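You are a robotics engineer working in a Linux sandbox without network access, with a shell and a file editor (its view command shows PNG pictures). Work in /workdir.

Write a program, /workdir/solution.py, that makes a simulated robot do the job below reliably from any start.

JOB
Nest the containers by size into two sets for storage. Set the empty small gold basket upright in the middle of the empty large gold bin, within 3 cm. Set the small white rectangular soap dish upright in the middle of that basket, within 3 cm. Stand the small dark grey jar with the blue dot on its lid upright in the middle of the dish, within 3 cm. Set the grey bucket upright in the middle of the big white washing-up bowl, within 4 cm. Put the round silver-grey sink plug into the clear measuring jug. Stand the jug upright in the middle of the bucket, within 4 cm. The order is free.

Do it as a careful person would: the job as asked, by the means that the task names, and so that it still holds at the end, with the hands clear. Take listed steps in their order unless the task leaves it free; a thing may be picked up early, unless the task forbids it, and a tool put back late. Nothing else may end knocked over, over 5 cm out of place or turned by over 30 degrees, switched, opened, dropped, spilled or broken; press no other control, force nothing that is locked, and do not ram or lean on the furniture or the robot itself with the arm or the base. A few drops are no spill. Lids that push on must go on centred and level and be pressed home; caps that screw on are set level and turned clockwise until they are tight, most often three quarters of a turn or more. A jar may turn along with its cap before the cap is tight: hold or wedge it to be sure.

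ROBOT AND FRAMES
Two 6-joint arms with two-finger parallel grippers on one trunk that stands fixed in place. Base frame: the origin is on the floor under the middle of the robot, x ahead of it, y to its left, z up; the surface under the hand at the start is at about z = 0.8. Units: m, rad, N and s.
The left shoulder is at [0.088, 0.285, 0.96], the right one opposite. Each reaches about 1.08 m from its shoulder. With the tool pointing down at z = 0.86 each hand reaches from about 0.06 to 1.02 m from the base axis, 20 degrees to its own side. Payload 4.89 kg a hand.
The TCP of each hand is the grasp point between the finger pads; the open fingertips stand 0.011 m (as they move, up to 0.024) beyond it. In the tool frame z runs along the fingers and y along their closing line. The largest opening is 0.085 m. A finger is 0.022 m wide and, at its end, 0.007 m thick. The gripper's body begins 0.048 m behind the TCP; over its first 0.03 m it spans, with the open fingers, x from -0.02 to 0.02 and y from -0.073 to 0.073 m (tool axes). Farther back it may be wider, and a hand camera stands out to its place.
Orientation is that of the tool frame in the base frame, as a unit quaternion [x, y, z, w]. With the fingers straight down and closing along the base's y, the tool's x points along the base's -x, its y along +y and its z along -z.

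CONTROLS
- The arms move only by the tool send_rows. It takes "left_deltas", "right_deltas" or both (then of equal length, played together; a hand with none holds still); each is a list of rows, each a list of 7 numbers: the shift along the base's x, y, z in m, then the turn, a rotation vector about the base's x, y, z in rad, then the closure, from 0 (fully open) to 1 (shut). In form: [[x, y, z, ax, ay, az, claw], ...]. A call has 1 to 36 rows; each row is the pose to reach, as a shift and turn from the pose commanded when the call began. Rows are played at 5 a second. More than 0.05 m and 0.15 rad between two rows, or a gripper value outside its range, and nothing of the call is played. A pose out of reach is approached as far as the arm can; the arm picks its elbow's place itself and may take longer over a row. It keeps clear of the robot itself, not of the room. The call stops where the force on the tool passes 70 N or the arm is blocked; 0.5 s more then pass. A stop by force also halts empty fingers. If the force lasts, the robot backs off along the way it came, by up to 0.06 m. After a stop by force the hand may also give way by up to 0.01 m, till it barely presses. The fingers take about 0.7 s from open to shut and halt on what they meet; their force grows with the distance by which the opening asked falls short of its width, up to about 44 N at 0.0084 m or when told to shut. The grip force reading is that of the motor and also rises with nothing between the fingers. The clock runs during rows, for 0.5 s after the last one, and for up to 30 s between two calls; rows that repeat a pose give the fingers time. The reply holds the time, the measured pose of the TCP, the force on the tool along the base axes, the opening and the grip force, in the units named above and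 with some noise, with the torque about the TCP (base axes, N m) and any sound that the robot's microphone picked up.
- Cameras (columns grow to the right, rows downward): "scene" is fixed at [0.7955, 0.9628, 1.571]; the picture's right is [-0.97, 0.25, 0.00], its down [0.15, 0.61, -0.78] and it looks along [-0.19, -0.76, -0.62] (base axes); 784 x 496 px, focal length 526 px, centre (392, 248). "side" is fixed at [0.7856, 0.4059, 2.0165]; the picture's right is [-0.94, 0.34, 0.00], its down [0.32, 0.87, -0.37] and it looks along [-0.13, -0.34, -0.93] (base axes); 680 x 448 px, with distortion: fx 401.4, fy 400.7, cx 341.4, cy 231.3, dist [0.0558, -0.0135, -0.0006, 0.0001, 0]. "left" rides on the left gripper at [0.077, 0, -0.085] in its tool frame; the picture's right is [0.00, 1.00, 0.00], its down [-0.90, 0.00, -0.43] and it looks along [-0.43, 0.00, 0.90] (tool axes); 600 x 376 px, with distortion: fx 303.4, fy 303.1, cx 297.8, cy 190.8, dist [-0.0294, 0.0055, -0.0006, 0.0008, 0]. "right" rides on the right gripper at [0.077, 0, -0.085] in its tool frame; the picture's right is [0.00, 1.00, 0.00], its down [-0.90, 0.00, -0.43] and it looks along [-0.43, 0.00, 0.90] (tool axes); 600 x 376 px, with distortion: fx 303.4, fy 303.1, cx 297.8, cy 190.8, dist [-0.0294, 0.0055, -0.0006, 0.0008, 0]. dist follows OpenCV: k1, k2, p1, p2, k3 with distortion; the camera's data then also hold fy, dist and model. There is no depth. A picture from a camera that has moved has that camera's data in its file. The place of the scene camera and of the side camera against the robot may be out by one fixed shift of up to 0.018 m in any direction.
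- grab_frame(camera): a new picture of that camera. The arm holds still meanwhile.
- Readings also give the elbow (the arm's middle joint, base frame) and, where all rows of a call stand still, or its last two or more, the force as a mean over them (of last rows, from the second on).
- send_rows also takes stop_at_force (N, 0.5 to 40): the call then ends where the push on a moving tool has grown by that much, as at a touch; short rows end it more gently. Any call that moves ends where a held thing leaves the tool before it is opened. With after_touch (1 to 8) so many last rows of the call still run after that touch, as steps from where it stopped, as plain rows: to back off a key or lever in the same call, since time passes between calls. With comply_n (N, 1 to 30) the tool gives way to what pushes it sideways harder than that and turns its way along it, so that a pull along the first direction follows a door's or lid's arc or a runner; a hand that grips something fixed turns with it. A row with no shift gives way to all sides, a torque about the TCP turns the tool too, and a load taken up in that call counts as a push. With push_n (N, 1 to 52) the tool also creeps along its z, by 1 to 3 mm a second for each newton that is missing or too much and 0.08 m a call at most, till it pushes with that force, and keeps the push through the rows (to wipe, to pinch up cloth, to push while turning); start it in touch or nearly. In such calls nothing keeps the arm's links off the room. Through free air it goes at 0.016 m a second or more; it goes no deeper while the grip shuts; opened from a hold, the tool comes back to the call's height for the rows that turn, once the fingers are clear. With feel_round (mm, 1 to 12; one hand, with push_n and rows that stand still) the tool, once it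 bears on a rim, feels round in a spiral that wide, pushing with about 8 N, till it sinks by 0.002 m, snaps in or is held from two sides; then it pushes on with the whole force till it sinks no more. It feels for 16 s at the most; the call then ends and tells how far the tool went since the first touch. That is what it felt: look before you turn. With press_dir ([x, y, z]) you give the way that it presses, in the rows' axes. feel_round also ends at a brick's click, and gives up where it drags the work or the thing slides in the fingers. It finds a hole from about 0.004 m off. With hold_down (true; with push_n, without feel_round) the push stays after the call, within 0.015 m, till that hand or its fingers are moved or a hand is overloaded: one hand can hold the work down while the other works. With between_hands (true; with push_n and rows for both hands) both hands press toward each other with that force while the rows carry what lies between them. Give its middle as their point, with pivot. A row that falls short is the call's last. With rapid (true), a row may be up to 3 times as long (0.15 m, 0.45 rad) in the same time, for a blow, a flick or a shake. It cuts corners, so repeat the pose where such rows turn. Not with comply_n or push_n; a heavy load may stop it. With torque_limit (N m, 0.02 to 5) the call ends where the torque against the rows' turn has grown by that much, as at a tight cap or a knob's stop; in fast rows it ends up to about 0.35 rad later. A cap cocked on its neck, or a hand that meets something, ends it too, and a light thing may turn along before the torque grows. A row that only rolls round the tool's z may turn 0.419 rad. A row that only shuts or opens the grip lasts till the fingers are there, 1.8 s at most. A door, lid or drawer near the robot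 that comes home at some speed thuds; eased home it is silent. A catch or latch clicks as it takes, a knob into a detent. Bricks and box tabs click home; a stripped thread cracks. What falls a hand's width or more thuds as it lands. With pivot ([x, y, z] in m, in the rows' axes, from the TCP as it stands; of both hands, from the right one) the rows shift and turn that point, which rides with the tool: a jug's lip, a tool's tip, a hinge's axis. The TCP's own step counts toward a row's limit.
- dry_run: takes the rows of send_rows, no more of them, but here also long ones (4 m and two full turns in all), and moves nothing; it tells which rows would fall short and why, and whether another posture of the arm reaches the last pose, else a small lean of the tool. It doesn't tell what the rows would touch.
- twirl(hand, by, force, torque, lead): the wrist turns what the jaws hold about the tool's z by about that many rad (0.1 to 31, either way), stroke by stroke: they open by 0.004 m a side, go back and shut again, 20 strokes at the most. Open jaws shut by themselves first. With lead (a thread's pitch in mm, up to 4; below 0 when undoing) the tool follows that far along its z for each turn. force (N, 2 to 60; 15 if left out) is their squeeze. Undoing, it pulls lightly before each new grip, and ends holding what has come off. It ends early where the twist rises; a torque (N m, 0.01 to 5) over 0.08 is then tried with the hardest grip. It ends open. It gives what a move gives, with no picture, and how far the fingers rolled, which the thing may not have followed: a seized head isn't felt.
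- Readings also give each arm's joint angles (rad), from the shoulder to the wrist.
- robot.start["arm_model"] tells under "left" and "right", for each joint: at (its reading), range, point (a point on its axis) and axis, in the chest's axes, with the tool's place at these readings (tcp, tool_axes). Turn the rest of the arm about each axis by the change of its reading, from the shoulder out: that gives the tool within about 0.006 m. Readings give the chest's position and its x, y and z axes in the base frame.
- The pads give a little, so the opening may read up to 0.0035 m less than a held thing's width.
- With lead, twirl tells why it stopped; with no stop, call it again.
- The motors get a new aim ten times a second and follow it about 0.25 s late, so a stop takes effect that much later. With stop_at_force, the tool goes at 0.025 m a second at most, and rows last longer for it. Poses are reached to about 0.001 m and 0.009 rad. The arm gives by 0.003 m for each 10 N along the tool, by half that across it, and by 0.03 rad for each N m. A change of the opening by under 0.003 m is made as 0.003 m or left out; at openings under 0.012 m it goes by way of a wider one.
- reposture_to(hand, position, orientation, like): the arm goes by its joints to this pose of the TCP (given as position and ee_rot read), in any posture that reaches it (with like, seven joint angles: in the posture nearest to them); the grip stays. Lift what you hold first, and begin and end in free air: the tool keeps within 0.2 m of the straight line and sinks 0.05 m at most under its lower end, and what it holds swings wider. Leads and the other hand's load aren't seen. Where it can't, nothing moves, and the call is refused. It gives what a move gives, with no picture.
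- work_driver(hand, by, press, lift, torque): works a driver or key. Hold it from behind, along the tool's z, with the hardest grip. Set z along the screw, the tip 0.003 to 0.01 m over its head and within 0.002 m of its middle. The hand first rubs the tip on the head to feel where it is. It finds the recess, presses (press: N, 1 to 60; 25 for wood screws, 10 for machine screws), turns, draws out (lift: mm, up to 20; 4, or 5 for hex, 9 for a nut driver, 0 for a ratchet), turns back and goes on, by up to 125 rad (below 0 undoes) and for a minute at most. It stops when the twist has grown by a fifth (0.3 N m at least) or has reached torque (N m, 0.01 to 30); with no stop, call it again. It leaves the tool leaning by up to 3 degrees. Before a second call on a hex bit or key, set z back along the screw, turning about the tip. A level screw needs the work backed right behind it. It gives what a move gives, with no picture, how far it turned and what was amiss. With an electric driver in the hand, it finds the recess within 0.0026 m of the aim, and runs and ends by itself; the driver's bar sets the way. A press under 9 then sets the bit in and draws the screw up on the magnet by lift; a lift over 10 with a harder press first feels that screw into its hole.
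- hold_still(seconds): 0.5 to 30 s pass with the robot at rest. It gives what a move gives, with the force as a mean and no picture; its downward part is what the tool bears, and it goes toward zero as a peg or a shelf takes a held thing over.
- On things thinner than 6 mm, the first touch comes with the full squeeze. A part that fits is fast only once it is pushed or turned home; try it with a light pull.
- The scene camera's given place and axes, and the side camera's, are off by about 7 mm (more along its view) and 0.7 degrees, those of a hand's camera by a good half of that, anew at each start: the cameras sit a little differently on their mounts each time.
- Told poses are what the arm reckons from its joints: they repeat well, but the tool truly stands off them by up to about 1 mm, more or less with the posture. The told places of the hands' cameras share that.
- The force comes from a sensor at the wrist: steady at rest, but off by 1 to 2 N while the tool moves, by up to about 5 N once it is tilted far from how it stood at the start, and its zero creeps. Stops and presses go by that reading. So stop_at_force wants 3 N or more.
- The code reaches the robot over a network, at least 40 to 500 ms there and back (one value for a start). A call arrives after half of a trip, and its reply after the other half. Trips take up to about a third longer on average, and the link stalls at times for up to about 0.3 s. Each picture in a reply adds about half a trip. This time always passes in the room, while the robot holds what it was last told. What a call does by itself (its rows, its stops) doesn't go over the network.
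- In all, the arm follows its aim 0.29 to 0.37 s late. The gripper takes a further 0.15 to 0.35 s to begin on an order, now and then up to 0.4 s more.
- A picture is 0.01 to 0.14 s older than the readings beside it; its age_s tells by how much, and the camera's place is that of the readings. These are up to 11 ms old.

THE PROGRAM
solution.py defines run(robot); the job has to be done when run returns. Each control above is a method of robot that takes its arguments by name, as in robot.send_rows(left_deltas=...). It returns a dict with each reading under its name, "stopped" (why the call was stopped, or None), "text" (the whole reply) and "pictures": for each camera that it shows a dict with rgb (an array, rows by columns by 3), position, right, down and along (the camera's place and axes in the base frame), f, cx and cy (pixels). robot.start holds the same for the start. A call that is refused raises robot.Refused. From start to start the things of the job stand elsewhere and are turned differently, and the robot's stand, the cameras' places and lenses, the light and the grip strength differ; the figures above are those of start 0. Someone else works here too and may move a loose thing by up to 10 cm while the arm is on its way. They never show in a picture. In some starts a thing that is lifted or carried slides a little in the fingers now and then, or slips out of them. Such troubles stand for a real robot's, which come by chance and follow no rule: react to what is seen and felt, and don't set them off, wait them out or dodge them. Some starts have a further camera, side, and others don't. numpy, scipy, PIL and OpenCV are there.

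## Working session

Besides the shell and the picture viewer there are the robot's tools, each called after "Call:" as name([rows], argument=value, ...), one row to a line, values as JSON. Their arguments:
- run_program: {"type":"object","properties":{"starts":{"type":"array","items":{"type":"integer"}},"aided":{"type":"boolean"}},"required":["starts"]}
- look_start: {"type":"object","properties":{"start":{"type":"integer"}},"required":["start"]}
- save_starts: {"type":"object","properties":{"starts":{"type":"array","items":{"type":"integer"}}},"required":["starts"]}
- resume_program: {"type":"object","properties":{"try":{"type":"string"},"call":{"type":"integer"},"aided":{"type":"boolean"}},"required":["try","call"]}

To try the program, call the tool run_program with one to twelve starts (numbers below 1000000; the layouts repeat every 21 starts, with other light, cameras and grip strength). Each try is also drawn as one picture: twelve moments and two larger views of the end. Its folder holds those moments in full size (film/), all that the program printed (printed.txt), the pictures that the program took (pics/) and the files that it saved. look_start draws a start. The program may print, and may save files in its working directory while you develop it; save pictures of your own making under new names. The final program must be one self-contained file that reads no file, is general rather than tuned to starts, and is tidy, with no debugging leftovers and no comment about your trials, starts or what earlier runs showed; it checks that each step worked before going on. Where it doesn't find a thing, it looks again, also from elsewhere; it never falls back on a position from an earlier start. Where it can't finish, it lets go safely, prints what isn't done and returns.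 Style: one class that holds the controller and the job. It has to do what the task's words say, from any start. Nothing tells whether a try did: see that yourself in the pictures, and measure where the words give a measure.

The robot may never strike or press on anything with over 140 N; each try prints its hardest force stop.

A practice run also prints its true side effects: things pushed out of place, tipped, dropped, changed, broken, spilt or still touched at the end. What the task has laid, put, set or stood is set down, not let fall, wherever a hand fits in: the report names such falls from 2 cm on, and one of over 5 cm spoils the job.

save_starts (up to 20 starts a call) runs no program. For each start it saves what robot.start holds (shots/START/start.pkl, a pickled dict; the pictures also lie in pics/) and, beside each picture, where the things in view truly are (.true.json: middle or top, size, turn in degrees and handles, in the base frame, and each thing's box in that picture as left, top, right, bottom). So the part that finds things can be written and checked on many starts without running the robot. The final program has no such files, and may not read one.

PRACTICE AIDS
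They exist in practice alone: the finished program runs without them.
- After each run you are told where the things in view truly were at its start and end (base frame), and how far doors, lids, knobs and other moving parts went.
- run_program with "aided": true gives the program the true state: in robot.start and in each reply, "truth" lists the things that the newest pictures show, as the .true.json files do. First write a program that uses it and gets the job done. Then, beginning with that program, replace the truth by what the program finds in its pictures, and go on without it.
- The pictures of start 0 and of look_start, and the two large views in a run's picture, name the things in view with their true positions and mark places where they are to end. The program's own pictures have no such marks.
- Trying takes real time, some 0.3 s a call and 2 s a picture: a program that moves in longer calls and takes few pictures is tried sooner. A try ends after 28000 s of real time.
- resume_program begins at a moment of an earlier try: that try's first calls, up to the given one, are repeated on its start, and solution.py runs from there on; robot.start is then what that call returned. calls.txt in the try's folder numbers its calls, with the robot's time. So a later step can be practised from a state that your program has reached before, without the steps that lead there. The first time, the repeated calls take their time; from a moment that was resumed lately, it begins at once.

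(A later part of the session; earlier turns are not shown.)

```bash
cd /workdir; mkdir -p dev view; cat > dev/common.py <<'E'
import pickle, json, glob, os, numpy as np
def load(s): return pickle.load(open(f'/workdir/shots/{s}/start.pkl','rb'))
def truth(s):
    T={}
    for f in glob.glob(f'/workdir/shots/{s}/pics/*.true.json'):
        for t in json.load(open(f))['things']:
            k=t['name']+('_top' if 'top' in t else '')
            T[k]=t
    return T
def starts(): return sorted(int(x) for x in os.listdir('/workdir/shots') if os.path.exists(f'/workdir/shots/{x}/start.pkl'))
E
cd dev; python3 -c "
from common import *
for s in starts():
    d=load(s);T=truth(s)
    print(s,list(d['pictures']),d['left_position'],d['right_position'],d['chest position'],d['pictures']['scene']['position'],d['pictures']['scene']['along'],d['pictures']['scene']['f'])
for n in ['tape basket','party goods bin_top','soap dish','cleaning putty jar','bucket','bucket handle','washing up bowl','plug','measuring jug']:
    print(n)
    for s in starts():
        if s>21: continue
        t=truth(s).get(n)
        if t: print('  ',s,t.get('centre',t.get('top')),t.get('size'),t.get('yaw'),t.get('handles'),t.get('now',''))
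        else: print('  ',s,None)
print(set(k for s in starts() for k in truth(s)))
"
```

```text
0 ['scene', 'right', 'left', 'side'] [0.507, 0.3747, 1.1816] [0.4633, -0.104, 1.1802] [0.0, 0.0, 0.9601] [0.7955 0.9628 1.571 ] [-0.1937 -0.7563 -0.6248] 526.5
1 ['scene', 'right', 'left', 'side'] [0.5178, 0.2147, 1.1827] [0.5149, -0.2212, 1.1827] [0.0001, -0.0001, 0.9601] [ 0.9867 -0.709   1.8199] [-0.3103  0.5074 -0.8039] 437.5
2 ['scene', 'right', 'left', 'side'] [0.4899, 0.2718, 1.1841] [0.5278, -0.1879, 1.1838] [0.0002, 0.0, 0.96] [0.9947 0.8136 2.0781] [-0.2791 -0.5636 -0.7774] 681.4
3 ['scene', 'right', 'left', 'side'] [0.5252, 0.1965, 1.1563] [0.542, -0.2777, 1.1724] [-0.0001, 0.0, 0.9601] [ 0.9525 -0.6712  1.8512] [-0.2399  0.4895 -0.8384] 402.6
4 ['scene', 'right', 'left', 'side'] [0.5663, 0.2731, 1.185] [0.3732, -0.1063, 1.2644] [0.0, 0.0, 0.96] [ 1.0694 -0.5425  1.8321] [-0.4207  0.4151 -0.8067] 458.4
5 ['scene', 'right', 'left', 'side'] [0.4447, 0.1648, 1.2473] [0.5347, -0.1683, 1.175] [0.0, 0.0, 0.9602] [ 0.8727 -0.7968  1.6578] [-0.2978  0.6666 -0.6833] 507.7
6 ['scene', 'right', 'left', 'side'] [0.5124, 0.2269, 1.2168] [0.4418, -0.1709, 1.2125] [-0.0, -0.0001, 0.9599] [0.9712 0.5666 1.7994] [-0.3387 -0.5287 -0.7783] 538.8
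7 ['scene', 'right', 'left', 'side'] [0.4393, 0.1775, 1.2429] [0.5175, -0.2162, 1.1893] [-0.0001, 0.0002, 0.9602] [ 1.0371 -0.5785  1.901 ] [-0.3594  0.3655 -0.8586] 431.8
8 ['scene', 'right', 'left', 'side'] [0.4443, 0.3417, 1.2634] [0.4511, -0.1457, 1.2395] [0.0002, 0.0002, 0.9603] [ 0.4403 -0.9068  1.6031] [ 0.1703  0.7388 -0.6521] 530.7
9 ['scene', 'right', 'left', 'side'] [0.5727, 0.3336, 1.1816] [0.5256, -0.1945, 1.1851] [-0.0001, 0.0001, 0.96] [ 0.9245 -0.6708  1.8132] [-0.3502  0.5234 -0.7768] 479.3
10 ['scene', 'right', 'left', 'side'] [0.4989, 0.2546, 1.1591] [0.5062, -0.2401, 1.1613] [-0.0001, -0.0001, 0.96] [0.6091 1.1828 1.7613] [-0.0837 -0.7972 -0.598 ] 675.9
11 ['scene', 'right', 'left', 'side'] [0.4618, 0.317, 1.2319] [0.3771, -0.0917, 1.2523] [-0.0002, -0.0, 0.9599] [ 1.1116 -0.7359  1.7857] [-0.3555  0.5413 -0.762 ] 424.6
12 ['scene', 'right', 'left', 'side'] [0.5293, 0.2774, 1.2001] [0.3602, -0.1444, 1.2639] [-0.0001, -0.0001, 0.9601] [ 0.5726 -0.8326  1.8042] [ 0.0561  0.6051 -0.7942] 438.2
13 ['scene', 'right', 'left', 'side'] [0.4195, 0.2214, 1.2554] [0.3756, -0.0982, 1.2357] [-0.0, 0.0, 0.96] [0.8136 0.5699 1.8896] [-0.2122 -0.5227 -0.8257] 527.3
14 ['scene', 'right', 'left', 'side'] [0.4436, 0.1672, 1.2428] [0.5126, -0.2262, 1.1681] [-0.0001, 0.0, 0.96] [ 1.0569 -0.6472  1.874 ] [-0.4139  0.4397 -0.7971] 479.9
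15 ['scene', 'right', 'left', 'side'] [0.4574, 0.3242, 1.1819] [0.4583, -0.123, 1.2187] [-0.0001, 0.0001, 0.9601] [ 1.0732 -0.5174  1.851 ] [-0.4456  0.3597 -0.8198] 441.9
16 ['scene', 'right', 'left', 'side'] [0.4466, 0.1585, 1.2245] [0.4503, -0.1488, 1.2046] [-0.0, 0.0, 0.9599] [ 0.9255 -0.8422  1.7129] [-0.2264  0.6396 -0.7346] 437.3
17 ['scene', 'right', 'left', 'side'] [0.4998, 0.254, 1.1866] [0.5146, -0.2221, 1.2213] [-0.0001, 0.0001, 0.96] [ 0.9998 -0.5481  1.8796] [-0.409   0.3706 -0.8339] 424.8
19 ['scene', 'right', 'left', 'side'] [0.4557, 0.3272, 1.1835] [0.4675, -0.0779, 1.1995] [0.0, -0.0002, 0.9601] [ 0.2413 -0.7906  1.508 ] [ 0.3201  0.7247 -0.6101] 532.9
20 ['scene', 'right', 'left', 'side'] [0.4288, 0.2034, 1.2593] [0.4268, -0.2071, 1.2433] [-0.0001, 0.0001, 0.9602] [ 1.0582 -0.7444  1.7538] [-0.3898  0.5399 -0.7461] 440.3
21 ['scene', 'right', 'left', 'side'] [0.5482, 0.3336, 1.2055] [0.4631, -0.103, 1.181] [-0.0, -0.0, 0.9602] [ 1.0828 -0.44    1.8931] [-0.4137  0.3377 -0.8455] 430.9
22 ['scene', 'right', 'left', 'side'] [0.4427, 0.1713, 1.2349] [0.5288, -0.1854, 1.1634] [-0.0, 0.0, 0.9599] [ 0.9517 -0.7253  1.8428] [-0.2644  0.5116 -0.8175] 444.8
23 ['scene', 'right', 'left', 'side'] [0.5068, 0.2396, 1.1755] [0.455, -0.134, 1.2057] [0.0001, -0.0001, 0.96] [ 1.053  -0.6789  1.7024] [-0.3594  0.558  -0.7479] 451.8
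24 ['scene', 'right', 'left', 'side'] [0.5174, 0.2155, 1.2009] [0.4449, -0.1646, 1.2208] [-0.0, 0.0, 0.9601] [ 1.0398 -0.7393  1.7972] [-0.3173  0.5325 -0.7847] 430.9
25 ['scene', 'right', 'left', 'side'] [0.5356, 0.3708, 1.1693] [0.4575, -0.1254, 1.1994] [-0.0, 0.0001, 0.96] [ 0.6784 -0.8212  1.6183] [-0.0028  0.6866 -0.727 ] 546.4
26 ['scene', 'right', 'left', 'side'] [0.4993, 0.2544, 1.2355] [0.5219, -0.2052, 1.1673] [0.0, -0.0, 0.9599] [ 0.9865 -0.7358  1.6644] [-0.404   0.6055 -0.6857] 502.8
27 ['scene', 'right', 'left', 'side'] [0.5238, 0.1995, 1.1753] [0.4298, -0.2006, 1.2395] [0.0, -0.0001, 0.9601] [0.6812 0.8178 1.5838] [-0.089  -0.7624 -0.6409] 519.6
28 ['scene', 'right', 'left', 'side'] [0.4974, 0.2591, 1.2368] [0.4532, -0.1394, 1.2183] [0.0001, 0.0001, 0.9599] [0.5842 0.5898 1.8961] [-0.0212 -0.5123 -0.8585] 416.6
29 ['scene', 'right', 'left', 'side'] [0.4569, 0.325, 1.2495] [0.46, -0.1145, 1.2127] [0.0001, -0.0, 0.9598] [ 0.9877 -0.5924  1.8692] [-0.384   0.4686 -0.7955] 501.2
30 ['scene', 'right', 'left', 'side'] [0.5053, 0.2435, 1.2102] [0.5149, -0.2226, 1.1823] [0.0001, -0.0001, 0.96] [ 0.8895 -1.0441  1.9808] [-0.2133  0.6566 -0.7235] 621.7
31 ['scene', 'right', 'left', 'side'] [0.4228, 0.215, 1.2506] [0.4315, -0.196, 1.2533] [-0.0001, 0.0001, 0.96] [ 0.999  -0.7381  1.7975] [-0.3448  0.5231 -0.7794] 423.8
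32 ['scene', 'right', 'left', 'side'] [0.5026, 0.2482, 1.2073] [0.4603, -0.1148, 1.177] [0.0001, 0.0, 0.9599] [0.7859 0.7356 1.863 ] [-0.1738 -0.5669 -0.8053] 484.6
33 ['scene', 'right', 'left', 'side'] [0.5381, 0.2978, 1.1605] [0.4349, -0.1879, 1.2249] [0.0001, 0.0, 0.9598] [ 0.8592 -0.6527  1.8968] [-0.171   0.4666 -0.8678] 391.7
34 ['scene', 'right', 'left', 'side'] [0.481, 0.2879, 1.2464] [0.53, -0.1815, 1.1702] [0.0, -0.0001, 0.96] [0.7058 0.8488 1.5931] [-0.1051 -0.7545 -0.6478] 506.2
35 ['scene', 'right', 'left', 'side'] [0.4929, 0.2671, 1.1912] [0.452, -0.1426, 1.2373] [0.0002, 0.0002, 0.96] [ 0.1731 -0.8261  1.6409] [ 0.4057  0.5757 -0.7099] 606.0
36 ['scene', 'right', 'left', 'side'] [0.5594, 0.3815, 1.1866] [0.4513, -0.1471, 1.2125] [-0.0001, 0.0, 0.96] [ 0.8613 -0.7668  1.7368] [-0.1811  0.6028 -0.7771] 398.7
37 ['scene', 'right', 'left', 'side'] [0.4968, 0.2587, 1.1933] [0.4491, -0.1537, 1.2054] [0.0, -0.0, 0.9599] [ 0.9821 -0.8162  1.701 ] [-0.294   0.6181 -0.729 ] 439.8
38 ['scene', 'right', 'left', 'side'] [0.488, 0.2759, 1.2278] [0.5417, -0.1423, 1.1569] [-0.0001, 0.0001, 0.9599] [ 0.9871 -0.703   1.7696] [-0.3981  0.5402 -0.7415] 505.1
tape basket
   0 [0.467, 0.532, 0.859] [0.186, 0.245, 0.118] -90.0 [[0.345, 0.532, 0.907], [0.59, 0.532, 0.907]] 
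   1 [0.405, 0.341, 0.859] [0.186, 0.245, 0.118] -90.0 [[0.283, 0.341, 0.907], [0.528, 0.341, 0.907]] 
   2 [0.484, 0.436, 0.859] [0.186, 0.245, 0.118] -90.0 [[0.362, 0.436, 0.907], [0.607, 0.436, 0.907]] 
   3 [0.503, 0.438, 0.859] [0.186, 0.245, 0.118] -90.0 [[0.381, 0.438, 0.907], [0.626, 0.438, 0.907]] 
   4 [0.505, 0.48, 0.859] [0.186, 0.245, 0.118] -90.0 [[0.382, 0.48, 0.907], [0.627, 0.48, 0.907]] 
   5 [0.439, 0.374, 0.859] [0.186, 0.245, 0.118] -90.0 [[0.316, 0.374, 0.907], [0.561, 0.374, 0.907]] 
   6 [0.467, 0.343, 0.859] [0.186, 0.245, 0.118] -90.0 [[0.345, 0.343, 0.907], [0.59, 0.343, 0.907]] 
   7 [0.449, 0.422, 0.859] [0.186, 0.245, 0.118] -90.0 [[0.327, 0.422, 0.907], [0.572, 0.422, 0.907]] 
   8 [0.394, 0.42, 0.859] [0.186, 0.245, 0.118] -90.0 [[0.272, 0.42, 0.907], [0.517, 0.42, 0.907]] 
   9 [0.423, 0.475, 0.859] [0.186, 0.245, 0.118] -90.0 [[0.301, 0.475, 0.907], [0.546, 0.475, 0.907]] 
   10 [0.343, 0.428, 0.859] [0.186, 0.245, 0.118] -90.0 [[0.221, 0.428, 0.907], [0.466, 0.428, 0.907]] 
   11 [0.511, 0.521, 0.859] [0.186, 0.245, 0.118] -90.0 [[0.388, 0.521, 0.907], [0.633, 0.521, 0.907]] 
   12 [0.447, 0.443, 0.859] [0.186, 0.245, 0.118] -90.0 [[0.324, 0.443, 0.907], [0.569, 0.443, 0.907]] 
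   13 [0.488, 0.394, 0.859] [0.186, 0.245, 0.118] -90.0 [[0.366, 0.394, 0.907], [0.611, 0.394, 0.907]] 
   14 [0.465, 0.429, 0.859] [0.186, 0.245, 0.118] -90.0 [[0.343, 0.429, 0.907], [0.588, 0.429, 0.907]] 
   15 [0.459, 0.504, 0.859] [0.186, 0.245, 0.118] -90.0 [[0.337, 0.504, 0.907], [0.582, 0.504, 0.907]] 
   16 [0.452, 0.458, 0.859] [0.186, 0.245, 0.118] -90.0 [[0.329, 0.458, 0.907], [0.574, 0.458, 0.907]] 
   17 [0.396, 0.458, 0.859] [0.186, 0.245, 0.118] -90.0 [[0.274, 0.458, 0.907], [0.519, 0.458, 0.907]] 
   19 [0.441, 0.453, 0.859] [0.186, 0.245, 0.118] -90.0 [[0.319, 0.453, 0.907], [0.564, 0.453, 0.907]] 
   20 [0.463, 0.421, 0.859] [0.186, 0.245, 0.118] -90.0 [[0.341, 0.421, 0.907], [0.586, 0.421, 0.907]] 
   21 [0.467, 0.532, 0.859] [0.186, 0.245, 0.118] -90.0 [[0.345, 0.532, 0.907], [0.59, 0.532, 0.907]] 
party goods bin_top
   0 [1.05, 0.23, 0.803] [0.246, 0.279] -91.0 None 
   1 [1.0, 0.129, 0.803] [0.246, 0.279] -91.0 None 
   2 [1.05, 0.179, 0.803] [0.246, 0.279] -91.0 None 
   3 [1.05, 0.129, 0.803] [0.246, 0.279] -91.0 None 
   4 [1.05, 0.18, 0.803] [0.246, 0.279] -91.0 None 
   5 [1.0, 0.13, 0.803] [0.246, 0.279] -91.0 None 
   6 [1.05, 0.13, 0.803] [0.246, 0.279] -91.0 None 
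   7 [1.0, 0.129, 0.803] [0.246, 0.279] -91.0 None 
   8 [1.0, 0.229, 0.803] [0.246, 0.279] -91.0 None 
   9 [1.0, 0.179, 0.803] [0.246, 0.279] -91.0 None 
   10 [0.95, 0.129, 0.803] [0.246, 0.279] -91.0 None 
   11 [1.05, 0.18, 0.803] [0.246, 0.279] -91.0 None 
   12 [1.0, 0.13, 0.803] [0.246, 0.279] -91.0 None 
   13 [1.05, 0.129, 0.803] [0.246, 0.279] -91.0 None 
   14 [1.05, 0.129, 0.803] [0.246, 0.279] -91.0 None 
   15 [1.0, 0.179, 0.803] [0.246, 0.279] -91.0 None 
   16 [1.0, 0.13, 0.803] [0.246, 0.279] -91.0 None 
   17 [1.0, 0.129, 0.803] [0.246, 0.279] -91.0 None 
   19 [1.0, 0.229, 0.803] [0.246, 0.279] -91.0 None 
   20 [1.0, 0.129, 0.803] [0.246, 0.279] -91.0 None 
   21 [1.05, 0.23, 0.803] [0.246, 0.279] -91.0 None 
soap dish
   0 [0.381, 0.178, 0.81] [0.125, 0.085, 0.02] -90.0 None 
   1 [0.45, 0.042, 0.81] [0.125, 0.085, 0.02] -90.0 None 
   2 [0.392, 0.209, 0.81] [0.125, 0.085, 0.02] -90.0 None 
   3 [0.478, 0.06, 0.81] [0.125, 0.085, 0.02] -90.0 None 
   4 [0.437, 0.146, 0.81] [0.125, 0.085, 0.02] -90.0 None 
   5 [0.357, 0.051, 0.81] [0.125, 0.085, 0.02] -90.0 None 
   6 [0.428, 0.051, 0.81] [0.125, 0.085, 0.02] -90.0 None 
   7 [0.371, 0.068, 0.81] [0.125, 0.085, 0.02] -90.0 None 
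   8 [0.412, 0.217, 0.81] [0.125, 0.085, 0.02] -90.0 None 
   9 [0.4, 0.067, 0.81] [0.125, 0.085, 0.02] -90.0 None 
   10 [0.314, 0.049, 0.81] [0.125, 0.085, 0.02] -90.0 None 
   11 [0.508, 0.101, 0.81] [0.125, 0.085, 0.02] -90.0 None 
   12 [0.363, 0.151, 0.81] [0.125, 0.085, 0.02] -90.0 None 
   13 [0.412, 0.155, 0.81] [0.125, 0.085, 0.02] -90.0 None 
   14 [0.395, 0.1, 0.81] [0.125, 0.085, 0.02] -90.0 None 
   15 [0.33, 0.183, 0.81] [0.125, 0.085, 0.02] -90.0 None 
   16 [0.35, 0.072, 0.81] [0.125, 0.085, 0.02] -90.0 None 
   17 [0.357, 0.074, 0.81] [0.125, 0.085, 0.02] -90.0 None 
   19 [0.361, 0.242, 0.81] [0.125, 0.085, 0.02] -90.0 None 
   20 [0.392, 0.122, 0.81] [0.125, 0.085, 0.02] -90.0 None 
   21 [0.381, 0.178, 0.81] [0.125, 0.085, 0.02] -90.0 None 
cleaning putty jar
   0 [0.55, 0.28, 0.835] [0.054, 0.054, 0.07] -90.0 None 
   1 [0.5, 0.18, 0.835] [0.054, 0.054, 0.07] -90.0 None 
   2 [0.55, 0.23, 0.835] [0.054, 0.054, 0.07] -90.0 None 
   3 [0.55, 0.18, 0.835] [0.054, 0.054, 0.07] -90.0 None 
   4 [0.55, 0.23, 0.835] [0.054, 0.054, 0.07] -90.0 None 
   5 [0.5, 0.18, 0.835] [0.054, 0.054, 0.07] -90.0 None 
   6 [0.55, 0.18, 0.835] [0.054, 0.054, 0.07] -90.0 None 
   7 [0.5, 0.18, 0.835] [0.054, 0.054, 0.07] -90.0 None 
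   8 [0.5, 0.28, 0.835] [0.054, 0.054, 0.07] -90.0 None 
   9 [0.5, 0.23, 0.835] [0.054, 0.054, 0.07] -90.0 None 
   10 [0.45, 0.18, 0.835] [0.054, 0.054, 0.07] -90.0 None 
   11 [0.55, 0.23, 0.835] [0.054, 0.054, 0.07] -90.0 None 
   12 [0.5, 0.18, 0.835] [0.054, 0.054, 0.07] -90.0 None 
   13 [0.55, 0.18, 0.835] [0.054, 0.054, 0.07] -90.0 None 
   14 [0.55, 0.18, 0.835] [0.054, 0.054, 0.07] -90.0 None 
   15 [0.5, 0.23, 0.835] [0.054, 0.054, 0.07] -90.0 None 
   16 [0.5, 0.18, 0.835] [0.054, 0.054, 0.07] -90.0 None 
   17 [0.5, 0.18, 0.835] [0.054, 0.054, 0.07] -90.0 None 
   19 [0.5, 0.28, 0.835] [0.054, 0.054, 0.07] -90.0 None 
   20 [0.5, 0.18, 0.835] [0.054, 0.054, 0.07] -90.0 None 
   21 [0.55, 0.28, 0.835] [0.054, 0.054, 0.07] -90.0 None 
bucket
   0 [0.97, -0.08, 0.932] [0.28, 0.276, 0.265] -90.0 None 
   1 [0.92, -0.18, 0.932] [0.28, 0.276, 0.265] -90.0 None 
   2 [0.941, -0.125, 0.932] [0.28, 0.276, 0.265] -3.0 None 
   3 [0.97, -0.18, 0.932] [0.28, 0.276, 0.265] -90.0 None 
   4 [0.97, -0.13, 0.932] [0.28, 0.276, 0.265] -90.0 None 
   5 [0.92, -0.18, 0.932] [0.28, 0.276, 0.265] -90.0 None 
   6 [0.931, -0.177, 0.932] [0.28, 0.276, 0.265] -177.0 None 
   7 [0.92, -0.18, 0.932] [0.28, 0.276, 0.265] -90.0 None 
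   8 [0.92, -0.08, 0.932] [0.28, 0.276, 0.265] -90.0 None 
   9 [0.92, -0.13, 0.932] [0.28, 0.276, 0.265] -90.0 None 
   10 [0.87, -0.18, 0.932] [0.28, 0.276, 0.265] -90.0 None 
   11 [0.936, -0.136, 0.932] [0.28, 0.276, 0.265] 3.0 None 
   12 [0.92, -0.18, 0.932] [0.28, 0.276, 0.265] -90.0 None 
   13 [0.929, -0.183, 0.932] [0.28, 0.276, 0.265] -1.0 None 
   14 [0.97, -0.18, 0.932] [0.28, 0.276, 0.265] -90.0 None 
   15 [0.92, -0.13, 0.932] [0.28, 0.276, 0.265] -90.0 None 
   16 [0.92, -0.18, 0.932] [0.28, 0.276, 0.265] -90.0 None 
   17 [0.92, -0.18, 0.932] [0.28, 0.276, 0.265] -90.0 None 
   19 [0.92, -0.08, 0.932] [0.28, 0.276, 0.265] -90.0 None 
   20 [0.92, -0.18, 0.932] [0.28, 0.276, 0.265] -90.0 None 
   21 [0.97, -0.08, 0.932] [0.28, 0.276, 0.265] -90.0 None 
bucket handle
   0 [0.837, -0.08, 1.038] None None [[0.824, -0.08, 1.037]] 93.0
   1 [0.787, -0.18, 1.038] None None [[0.774, -0.18, 1.037]] 93.0
   2 [0.934, -0.258, 1.038] None None [[0.933, -0.271, 1.037]] 93.0
   3 [0.837, -0.18, 1.038] None None [[0.824, -0.18, 1.037]] 93.0
   4 None
   5 [0.787, -0.18, 1.038] None None [[0.774, -0.18, 1.037]] 93.0
   6 None
   7 [0.787, -0.18, 1.038] None None [[0.774, -0.18, 1.037]] 93.0
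   8 [0.787, -0.08, 1.038] None None [[0.774, -0.08, 1.037]] 93.0
   9 [0.787, -0.13, 1.038] None None [[0.774, -0.13, 1.037]] 93.0
   10 [0.737, -0.18, 1.038] None None [[0.724, -0.18, 1.037]] 93.0
   11 None
   12 None
   13 None
   14 [0.837, -0.18, 1.038] None None [[0.824, -0.18, 1.037]] 93.0
   15 [0.787, -0.13, 1.038] None None [[0.774, -0.13, 1.037]] 93.0
   16 [0.787, -0.18, 1.038] None None [[0.774, -0.18, 1.037]] 93.0
   17 [0.787, -0.18, 1.038] None None [[0.774, -0.18, 1.037]] 93.0
   19 [0.787, -0.08, 1.038] None None [[0.774, -0.08, 1.037]] 93.0
   20 [0.787, -0.18, 1.038] None None [[0.774, -0.18, 1.037]] 93.0
   21 [0.837, -0.08, 1.038] None None [[0.824, -0.08, 1.037]] 93.0
washing up bowl
   0 [0.565, -0.184, 0.875] [0.36, 0.32, 0.15] 179.0 None 
   1 [0.509, -0.254, 0.875] [0.36, 0.32, 0.15] -179.0 None 
   2 [0.558, -0.165, 0.875] [0.36, 0.32, 0.15] 172.0 None 
   3 [0.549, -0.274, 0.875] [0.36, 0.32, 0.15] -175.0 None 
   4 [0.517, -0.187, 0.875] [0.36, 0.32, 0.15] 86.0 None 
   5 [0.467, -0.244, 0.875] [0.36, 0.32, 0.15] 176.0 None 
   6 [0.577, -0.205, 0.875] [0.36, 0.32, 0.15] -178.0 None 
   7 [0.478, -0.215, 0.875] [0.36, 0.32, 0.15] 179.0 None 
   8 [0.539, -0.143, 0.875] [0.36, 0.32, 0.15] 97.0 None 
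   9 [0.449, -0.211, 0.875] [0.36, 0.32, 0.15] -170.0 None 
   10 [0.423, -0.213, 0.875] [0.36, 0.32, 0.15] 91.0 None 
   11 [0.57, -0.18, 0.875] [0.36, 0.32, 0.15] -90.0 None 
   12 None
   13 [0.522, -0.197, 0.875] [0.36, 0.32, 0.15] 0.0 None 
   14 [0.548, -0.254, 0.875] [0.36, 0.32, 0.15] -168.0 None 
   15 [0.52, -0.18, 0.875] [0.36, 0.32, 0.15] -90.0 None 
   16 [0.52, -0.23, 0.875] [0.36, 0.32, 0.15] -90.0 None 
   17 [0.478, -0.25, 0.875] [0.36, 0.32, 0.15] -6.0 None 
   19 [0.498, -0.13, 0.875] [0.36, 0.32, 0.15] 85.0 None 
   20 [0.459, -0.211, 0.875] [0.36, 0.32, 0.15] 5.0 None 
   21 [0.565, -0.184, 0.875] [0.36, 0.32, 0.15] 179.0 None 
plug
   0 [0.786, -0.487, 0.813] [0.068, 0.068, 0.027] 134.0 [[0.786, -0.487, 0.822]] 
   1 [0.716, -0.575, 0.813] [0.068, 0.068, 0.027] -97.0 [[0.716, -0.575, 0.822]] 
   2 [0.747, -0.491, 0.813] [0.068, 0.068, 0.027] 4.0 [[0.747, -0.491, 0.822]] 
   3 [0.752, -0.572, 0.813] [0.068, 0.068, 0.027] -34.0 [[0.752, -0.572, 0.822]] 
   4 [0.572, -0.443, 0.813] [0.068, 0.068, 0.027] 20.0 [[0.572, -0.443, 0.822]] 
   5 [0.503, -0.482, 0.813] [0.068, 0.068, 0.027] -84.0 [[0.503, -0.482, 0.822]] 
   6 [0.791, -0.574, 0.813] [0.068, 0.068, 0.027] 14.0 [[0.791, -0.574, 0.822]] 
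   7 [0.774, -0.599, 0.813] [0.068, 0.068, 0.027] -22.0 [[0.774, -0.599, 0.822]] 
   8 [0.583, -0.484, 0.813] [0.068, 0.068, 0.027] 102.0 [[0.583, -0.484, 0.822]] 
   9 [0.528, -0.526, 0.813] [0.068, 0.068, 0.027] -102.0 [[0.528, -0.526, 0.822]] 
   10 [0.72, -0.579, 0.813] [0.068, 0.068, 0.027] -75.0 [[0.72, -0.579, 0.822]] 
   11 [0.821, -0.549, 0.813] [0.068, 0.068, 0.027] 111.0 [[0.821, -0.549, 0.822]] 
   12 [0.738, -0.586, 0.813] [0.068, 0.068, 0.027] -157.0 [[0.738, -0.586, 0.822]] 
   13 [0.782, -0.572, 0.813] [0.068, 0.068, 0.027] -149.0 [[0.782, -0.572, 0.822]] 
   14 [0.606, -0.593, 0.813] [0.068, 0.068, 0.027] -114.0 [[0.606, -0.593, 0.822]] 
   15 [0.734, -0.545, 0.813] [0.068, 0.068, 0.027] -71.0 [[0.734, -0.545, 0.822]] 
   16 [0.771, -0.597, 0.813] [0.068, 0.068, 0.027] -60.0 [[0.771, -0.597, 0.822]] 
   17 [0.514, -0.509, 0.813] [0.068, 0.068, 0.027] -69.0 [[0.514, -0.509, 0.822]] 
   19 [0.519, -0.417, 0.813] [0.068, 0.068, 0.027] 101.0 [[0.519, -0.417, 0.822]] 
   20 [0.709, -0.571, 0.813] [0.068, 0.068, 0.027] -21.0 [[0.709, -0.571, 0.822]] 
   21 [0.786, -0.487, 0.813] [0.068, 0.068, 0.027] 134.0 [[0.786, -0.487, 0.822]] 
measuring jug
   0 [0.685, 0.15, 0.872] [0.173, 0.12, 0.145] 0.0 [[0.765, 0.15, 0.88]] 
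   1 [0.609, 0.045, 0.872] [0.173, 0.12, 0.145] 10.0 [[0.689, 0.059, 0.88]] 
   2 [0.685, 0.1, 0.872] [0.173, 0.12, 0.145] 0.0 [[0.765, 0.1, 0.88]] 
   3 [0.654, -0.007, 0.872] [0.173, 0.12, 0.145] -176.0 [[0.574, -0.013, 0.88]] 
   4 [0.639, 0.101, 0.872] [0.173, 0.12, 0.145] 5.0 [[0.719, 0.108, 0.88]] 
   5 [0.635, 0.05, 0.872] [0.173, 0.12, 0.145] 0.0 [[0.715, 0.05, 0.88]] 
   6 [0.685, 0.05, 0.872] [0.173, 0.12, 0.145] 0.0 [[0.765, 0.05, 0.88]] 
   7 [0.581, 0.052, 0.872] [0.173, 0.12, 0.145] 176.0 [[0.501, 0.058, 0.88]] 
   8 [0.635, 0.15, 0.872] [0.173, 0.12, 0.145] 0.0 [[0.715, 0.15, 0.88]] 
   9 [0.561, 0.054, 0.872] [0.173, 0.12, 0.145] 1.0 [[0.641, 0.056, 0.88]] 
   10 [0.585, 0.05, 0.872] [0.173, 0.12, 0.145] 0.0 [[0.665, 0.05, 0.88]] 
   11 [0.685, 0.1, 0.872] [0.173, 0.12, 0.145] 0.0 [[0.765, 0.1, 0.88]] 
   12 [0.543, 0.054, 0.872] [0.173, 0.12, 0.145] 164.0 [[0.465, 0.076, 0.88]] 
   13 [0.685, 0.05, 0.872] [0.173, 0.12, 0.145] 0.0 [[0.765, 0.05, 0.88]] 
   14 [0.685, 0.05, 0.872] [0.173, 0.12, 0.145] 0.0 [[0.765, 0.05, 0.88]] 
   15 [0.635, 0.1, 0.872] [0.173, 0.12, 0.145] 0.0 [[0.715, 0.1, 0.88]] 
   16 [0.588, 0.056, 0.872] [0.173, 0.12, 0.145] 176.0 [[0.508, 0.062, 0.88]] 
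   17 [0.583, 0.067, 0.872] [0.173, 0.12, 0.145] 8.0 [[0.663, 0.078, 0.88]] 
   19 [0.635, 0.15, 0.872] [0.173, 0.12, 0.145] 0.0 [[0.715, 0.15, 0.88]] 
   20 [0.683, 0.055, 0.872] [0.173, 0.12, 0.145] 0.0 [[0.763, 0.055, 0.88]] 
   21 [0.685, 0.15, 0.872] [0.173, 0.12, 0.145] 0.0 [[0.765, 0.15, 0.88]] 
{'soap dish_top', 'cleaning rag', 'measuring jug', 'cleaning putty jar lid', 'soap dish', 'bucket', 'tape basket_top', 'cleaning putty jar', 'tape basket', 'washing up bowl', 'empty sheet box', 'party goods bin_top', 'plug', 'bucket handle', 'basin_top', 'round dusting brush', 'bucket_top'}
```

```bash
cd /workdir/dev; cat > mont.py <<'E'
import cv2, numpy as np
def montage(ims, cols, path, scale=1.0, labels=None):
    h=max(i.shape[0] for i in ims); w=max(i.shape[1] for i in ims)
    rows=(len(ims)+cols-1)//cols
    M=np.zeros((rows*h,cols*w,3),np.uint8)
    for k,i in enumerate(ims):
        i=np.ascontiguousarray(i).copy()
        if i.ndim==2: i=np.dstack([i]*3)
        if labels: cv2.putText(i,str(labels[k]),(5,22),0,0.7,(255,0,255),2)
        M[k//cols*h:k//cols*h+i.shape[0],k%cols*w:k%cols*w+i.shape[1]]=i
    if scale!=1: M=cv2.resize(M,None,fx=scale,fy=scale,interpolation=cv2.INTER_AREA if scale<1 else cv2.INTER_CUBIC)
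    cv2.imwrite(path,M[...,::-1])
E
python3 -c "
from common import *; from mont import *
S=[1,2,3,4,6,8]
montage([load(s)['pictures']['scene']['rgb'] for s in S],2,'../view/a.png',labels=S)
montage([load(s)['pictures']['side']['rgb'] for s in S],2,'../view/b.png',labels=S)
for s in starts():
    p=load(s)['pictures']
    print(s,[(k,p[k]['rgb'].shape[:2],p[k]['f']) for k in p],p['side']['position'],p['side']['along'])
"
```

```text
0 [('scene', (496, 784), 526.5), ('right', (376, 600), 303.4), ('left', (376, 600), 303.4), ('side', (448, 680), 401.4)] [0.7856 0.4059 2.0165] [-0.1256 -0.3428 -0.931 ]
1 [('scene', (496, 784), 437.5), ('right', (376, 600), 303.4), ('left', (376, 600), 303.4), ('side', (448, 680), 441.2)] [0.7923 0.1961 2.0321] [-0.2078 -0.2139 -0.9545]
2 [('scene', (496, 784), 681.4), ('right', (376, 600), 303.4), ('left', (376, 600), 303.4), ('side', (448, 680), 378.6)] [ 0.94   -0.0884  1.9978] [-0.2669  0.0075 -0.9637]
3 [('scene', (496, 784), 402.6), ('right', (376, 600), 303.4), ('left', (376, 600), 303.4), ('side', (448, 680), 427.9)] [ 0.8816 -0.012   2.0679] [-0.1565 -0.0343 -0.9871]
4 [('scene', (496, 784), 458.4), ('right', (376, 600), 303.4), ('left', (376, 600), 303.4), ('side', (448, 680), 389.3)] [0.7295 0.1574 2.0868] [-0.0654 -0.1833 -0.9809]
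5 [('scene', (496, 784), 507.7), ('right', (376, 600), 303.4), ('left', (376, 600), 303.4), ('side', (448, 680), 356.2)] [ 1.0155 -0.1785  1.9633] [-0.3584  0.0233 -0.9333]
6 [('scene', (496, 784), 538.8), ('right', (376, 600), 303.4), ('left', (376, 600), 303.4), ('side', (448, 680), 357.0)] [ 0.5626 -0.3251  2.0421] [ 0.0087  0.1278 -0.9918]
7 [('scene', (496, 784), 431.8), ('right', (376, 600), 303.4), ('left', (376, 600), 303.4), ('side', (448, 680), 417.5)] [ 0.7338 -0.0431  2.1131] [-0.1057 -0.0447 -0.9934]
8 [('scene', (496, 784), 530.7), ('right', (376, 600), 303.4), ('left', (376, 600), 303.4), ('side', (448, 680), 333.4)] [0.7368 0.0359 2.1128] [-0.1868 -0.0148 -0.9823]
9 [('scene', (496, 784), 479.3), ('right', (376, 600), 303.4), ('left', (376, 600), 303.4), ('side', (448, 680), 437.7)] [0.8443 0.2502 2.0415] [-0.2323 -0.1752 -0.9567]
10 [('scene', (496, 784), 675.9), ('right', (376, 600), 303.4), ('left', (376, 600), 303.4), ('side', (448, 680), 334.9)] [0.335  0.0044 2.0626] [ 0.1371 -0.0336 -0.99  ]
11 [('scene', (496, 784), 424.6), ('right', (376, 600), 303.4), ('left', (376, 600), 303.4), ('side', (448, 680), 396.4)] [0.7243 0.4282 2.0792] [-0.1048 -0.3334 -0.937 ]
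12 [('scene', (496, 784), 438.2), ('right', (376, 600), 303.4), ('left', (376, 600), 303.4), ('side', (448, 680), 439.8)] [0.9252 0.0444 2.0901] [-0.2258 -0.0736 -0.9714]
13 [('scene', (496, 784), 527.3), ('right', (376, 600), 303.4), ('left', (376, 600), 303.4), ('side', (448, 680), 350.0)] [ 0.7995 -0.4229  2.0394] [-0.0833  0.2953 -0.9518]
14 [('scene', (496, 784), 479.9), ('right', (376, 600), 303.4), ('left', (376, 600), 303.4), ('side', (448, 680), 406.4)] [0.6835 0.0316 2.1245] [-0.0478 -0.1172 -0.992 ]
15 [('scene', (496, 784), 441.9), ('right', (376, 600), 303.4), ('left', (376, 600), 303.4), ('side', (448, 680), 312.3)] [0.4709 0.3405 2.0391] [ 0.0676 -0.2575 -0.9639]
16 [('scene', (496, 784), 437.3), ('right', (376, 600), 303.4), ('left', (376, 600), 303.4), ('side', (448, 680), 412.0)] [0.8776 0.1327 2.0705] [-0.2381 -0.1018 -0.9659]
17 [('scene', (496, 784), 424.8), ('right', (376, 600), 303.4), ('left', (376, 600), 303.4), ('side', (448, 680), 407.6)] [0.8215 0.0916 2.0819] [-0.1833 -0.0518 -0.9817]
19 [('scene', (496, 784), 532.9), ('right', (376, 600), 303.4), ('left', (376, 600), 303.4), ('side', (448, 680), 450.8)] [0.7848 0.2321 2.0179] [-0.1657 -0.1959 -0.9665]
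20 [('scene', (496, 784), 440.3), ('right', (376, 600), 303.4), ('left', (376, 600), 303.4), ('side', (448, 680), 438.1)] [0.991  0.1127 2.045 ] [-0.2833 -0.0941 -0.9544]
21 [('scene', (496, 784), 430.9), ('right', (376, 600), 303.4), ('left', (376, 600), 303.4), ('side', (448, 680), 435.4)] [0.7923 0.3298 2.0545] [-0.1499 -0.2969 -0.9431]
22 [('scene', (496, 784), 444.8), ('right', (376, 600), 303.4), ('left', (376, 600), 303.4), ('side', (448, 680), 456.2)] [0.8135 0.1852 2.0543] [-0.1957 -0.2355 -0.952 ]
23 [('scene', (496, 784), 451.8), ('right', (376, 600), 303.4), ('left', (376, 600), 303.4), ('side', (448, 680), 388.6)] [ 0.834  -0.0933  2.0344] [-0.1875 -0.0129 -0.9822]
24 [('scene', (496, 784), 430.9), ('right', (376, 600), 303.4), ('left', (376, 600), 303.4), ('side', (448, 680), 438.7)] [0.9996 0.2285 2.0366] [-0.2944 -0.1778 -0.939 ]
25 [('scene', (496, 784), 546.4), ('right', (376, 600), 303.4), ('left', (376, 600), 303.4), ('side', (448, 680), 395.4)] [1.0516 0.2062 1.9862] [-0.3327 -0.1361 -0.9332]
26 [('scene', (496, 784), 502.8), ('right', (376, 600), 303.4), ('left', (376, 600), 303.4), ('side', (448, 680), 342.4)] [ 0.8753 -0.2075  1.9964] [-0.2435  0.0748 -0.967 ]
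27 [('scene', (496, 784), 519.6), ('right', (376, 600), 303.4), ('left', (376, 600), 303.4), ('side', (448, 680), 468.8)] [0.82   0.2594 2.0208] [-0.1693 -0.3248 -0.9305]
28 [('scene', (496, 784), 416.6), ('right', (376, 600), 303.4), ('left', (376, 600), 303.4), ('side', (448, 680), 319.4)] [ 0.7288 -0.2787  2.0885] [-0.0757  0.1827 -0.9802]
29 [('scene', (496, 784), 501.2), ('right', (376, 600), 303.4), ('left', (376, 600), 303.4), ('side', (448, 680), 293.6)] [ 0.3956 -0.1851  2.0639] [ 0.12    0.1949 -0.9735]
30 [('scene', (496, 784), 621.7), ('right', (376, 600), 303.4), ('left', (376, 600), 303.4), ('side', (448, 680), 367.2)] [ 1.047  -0.191   2.0121] [-0.3762  0.0215 -0.9263]
31 [('scene', (496, 784), 423.8), ('right', (376, 600), 303.4), ('left', (376, 600), 303.4), ('side', (448, 680), 473.8)] [0.9848 0.0245 2.063 ] [-0.3521 -0.0861 -0.932 ]
32 [('scene', (496, 784), 484.6), ('right', (376, 600), 303.4), ('left', (376, 600), 303.4), ('side', (448, 680), 312.0)] [0.6363 0.1809 2.1132] [ 0.0346 -0.1243 -0.9916]
33 [('scene', (496, 784), 391.7), ('right', (376, 600), 303.4), ('left', (376, 600), 303.4), ('side', (448, 680), 396.7)] [ 0.4703 -0.162   2.0916] [ 0.0969  0.1004 -0.9902]
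34 [('scene', (496, 784), 506.2), ('right', (376, 600), 303.4), ('left', (376, 600), 303.4), ('side', (448, 680), 358.1)] [ 0.7195 -0.4147  2.0427] [-0.0446  0.2765 -0.96  ]
35 [('scene', (496, 784), 606.0), ('right', (376, 600), 303.4), ('left', (376, 600), 303.4), ('side', (448, 680), 358.6)] [0.6096 0.2838 2.0686] [-0.0023 -0.2817 -0.9595]
36 [('scene', (496, 784), 398.7), ('right', (376, 600), 303.4), ('left', (376, 600), 303.4), ('side', (448, 680), 351.5)] [ 0.4331 -0.2689  2.0474] [ 0.0785  0.1827 -0.98  ]
37 [('scene', (496, 784), 439.8), ('right', (376, 600), 303.4), ('left', (376, 600), 303.4), ('side', (448, 680), 320.1)] [ 0.7971 -0.3675  2.0405] [-0.1466  0.261  -0.9541]
38 [('scene', (496, 784), 505.1), ('right', (376, 600), 303.4), ('left', (376, 600), 303.4), ('side', (448, 680), 477.5)] [0.9178 0.3096 2.0202] [-0.2831 -0.2691 -0.9206]
```

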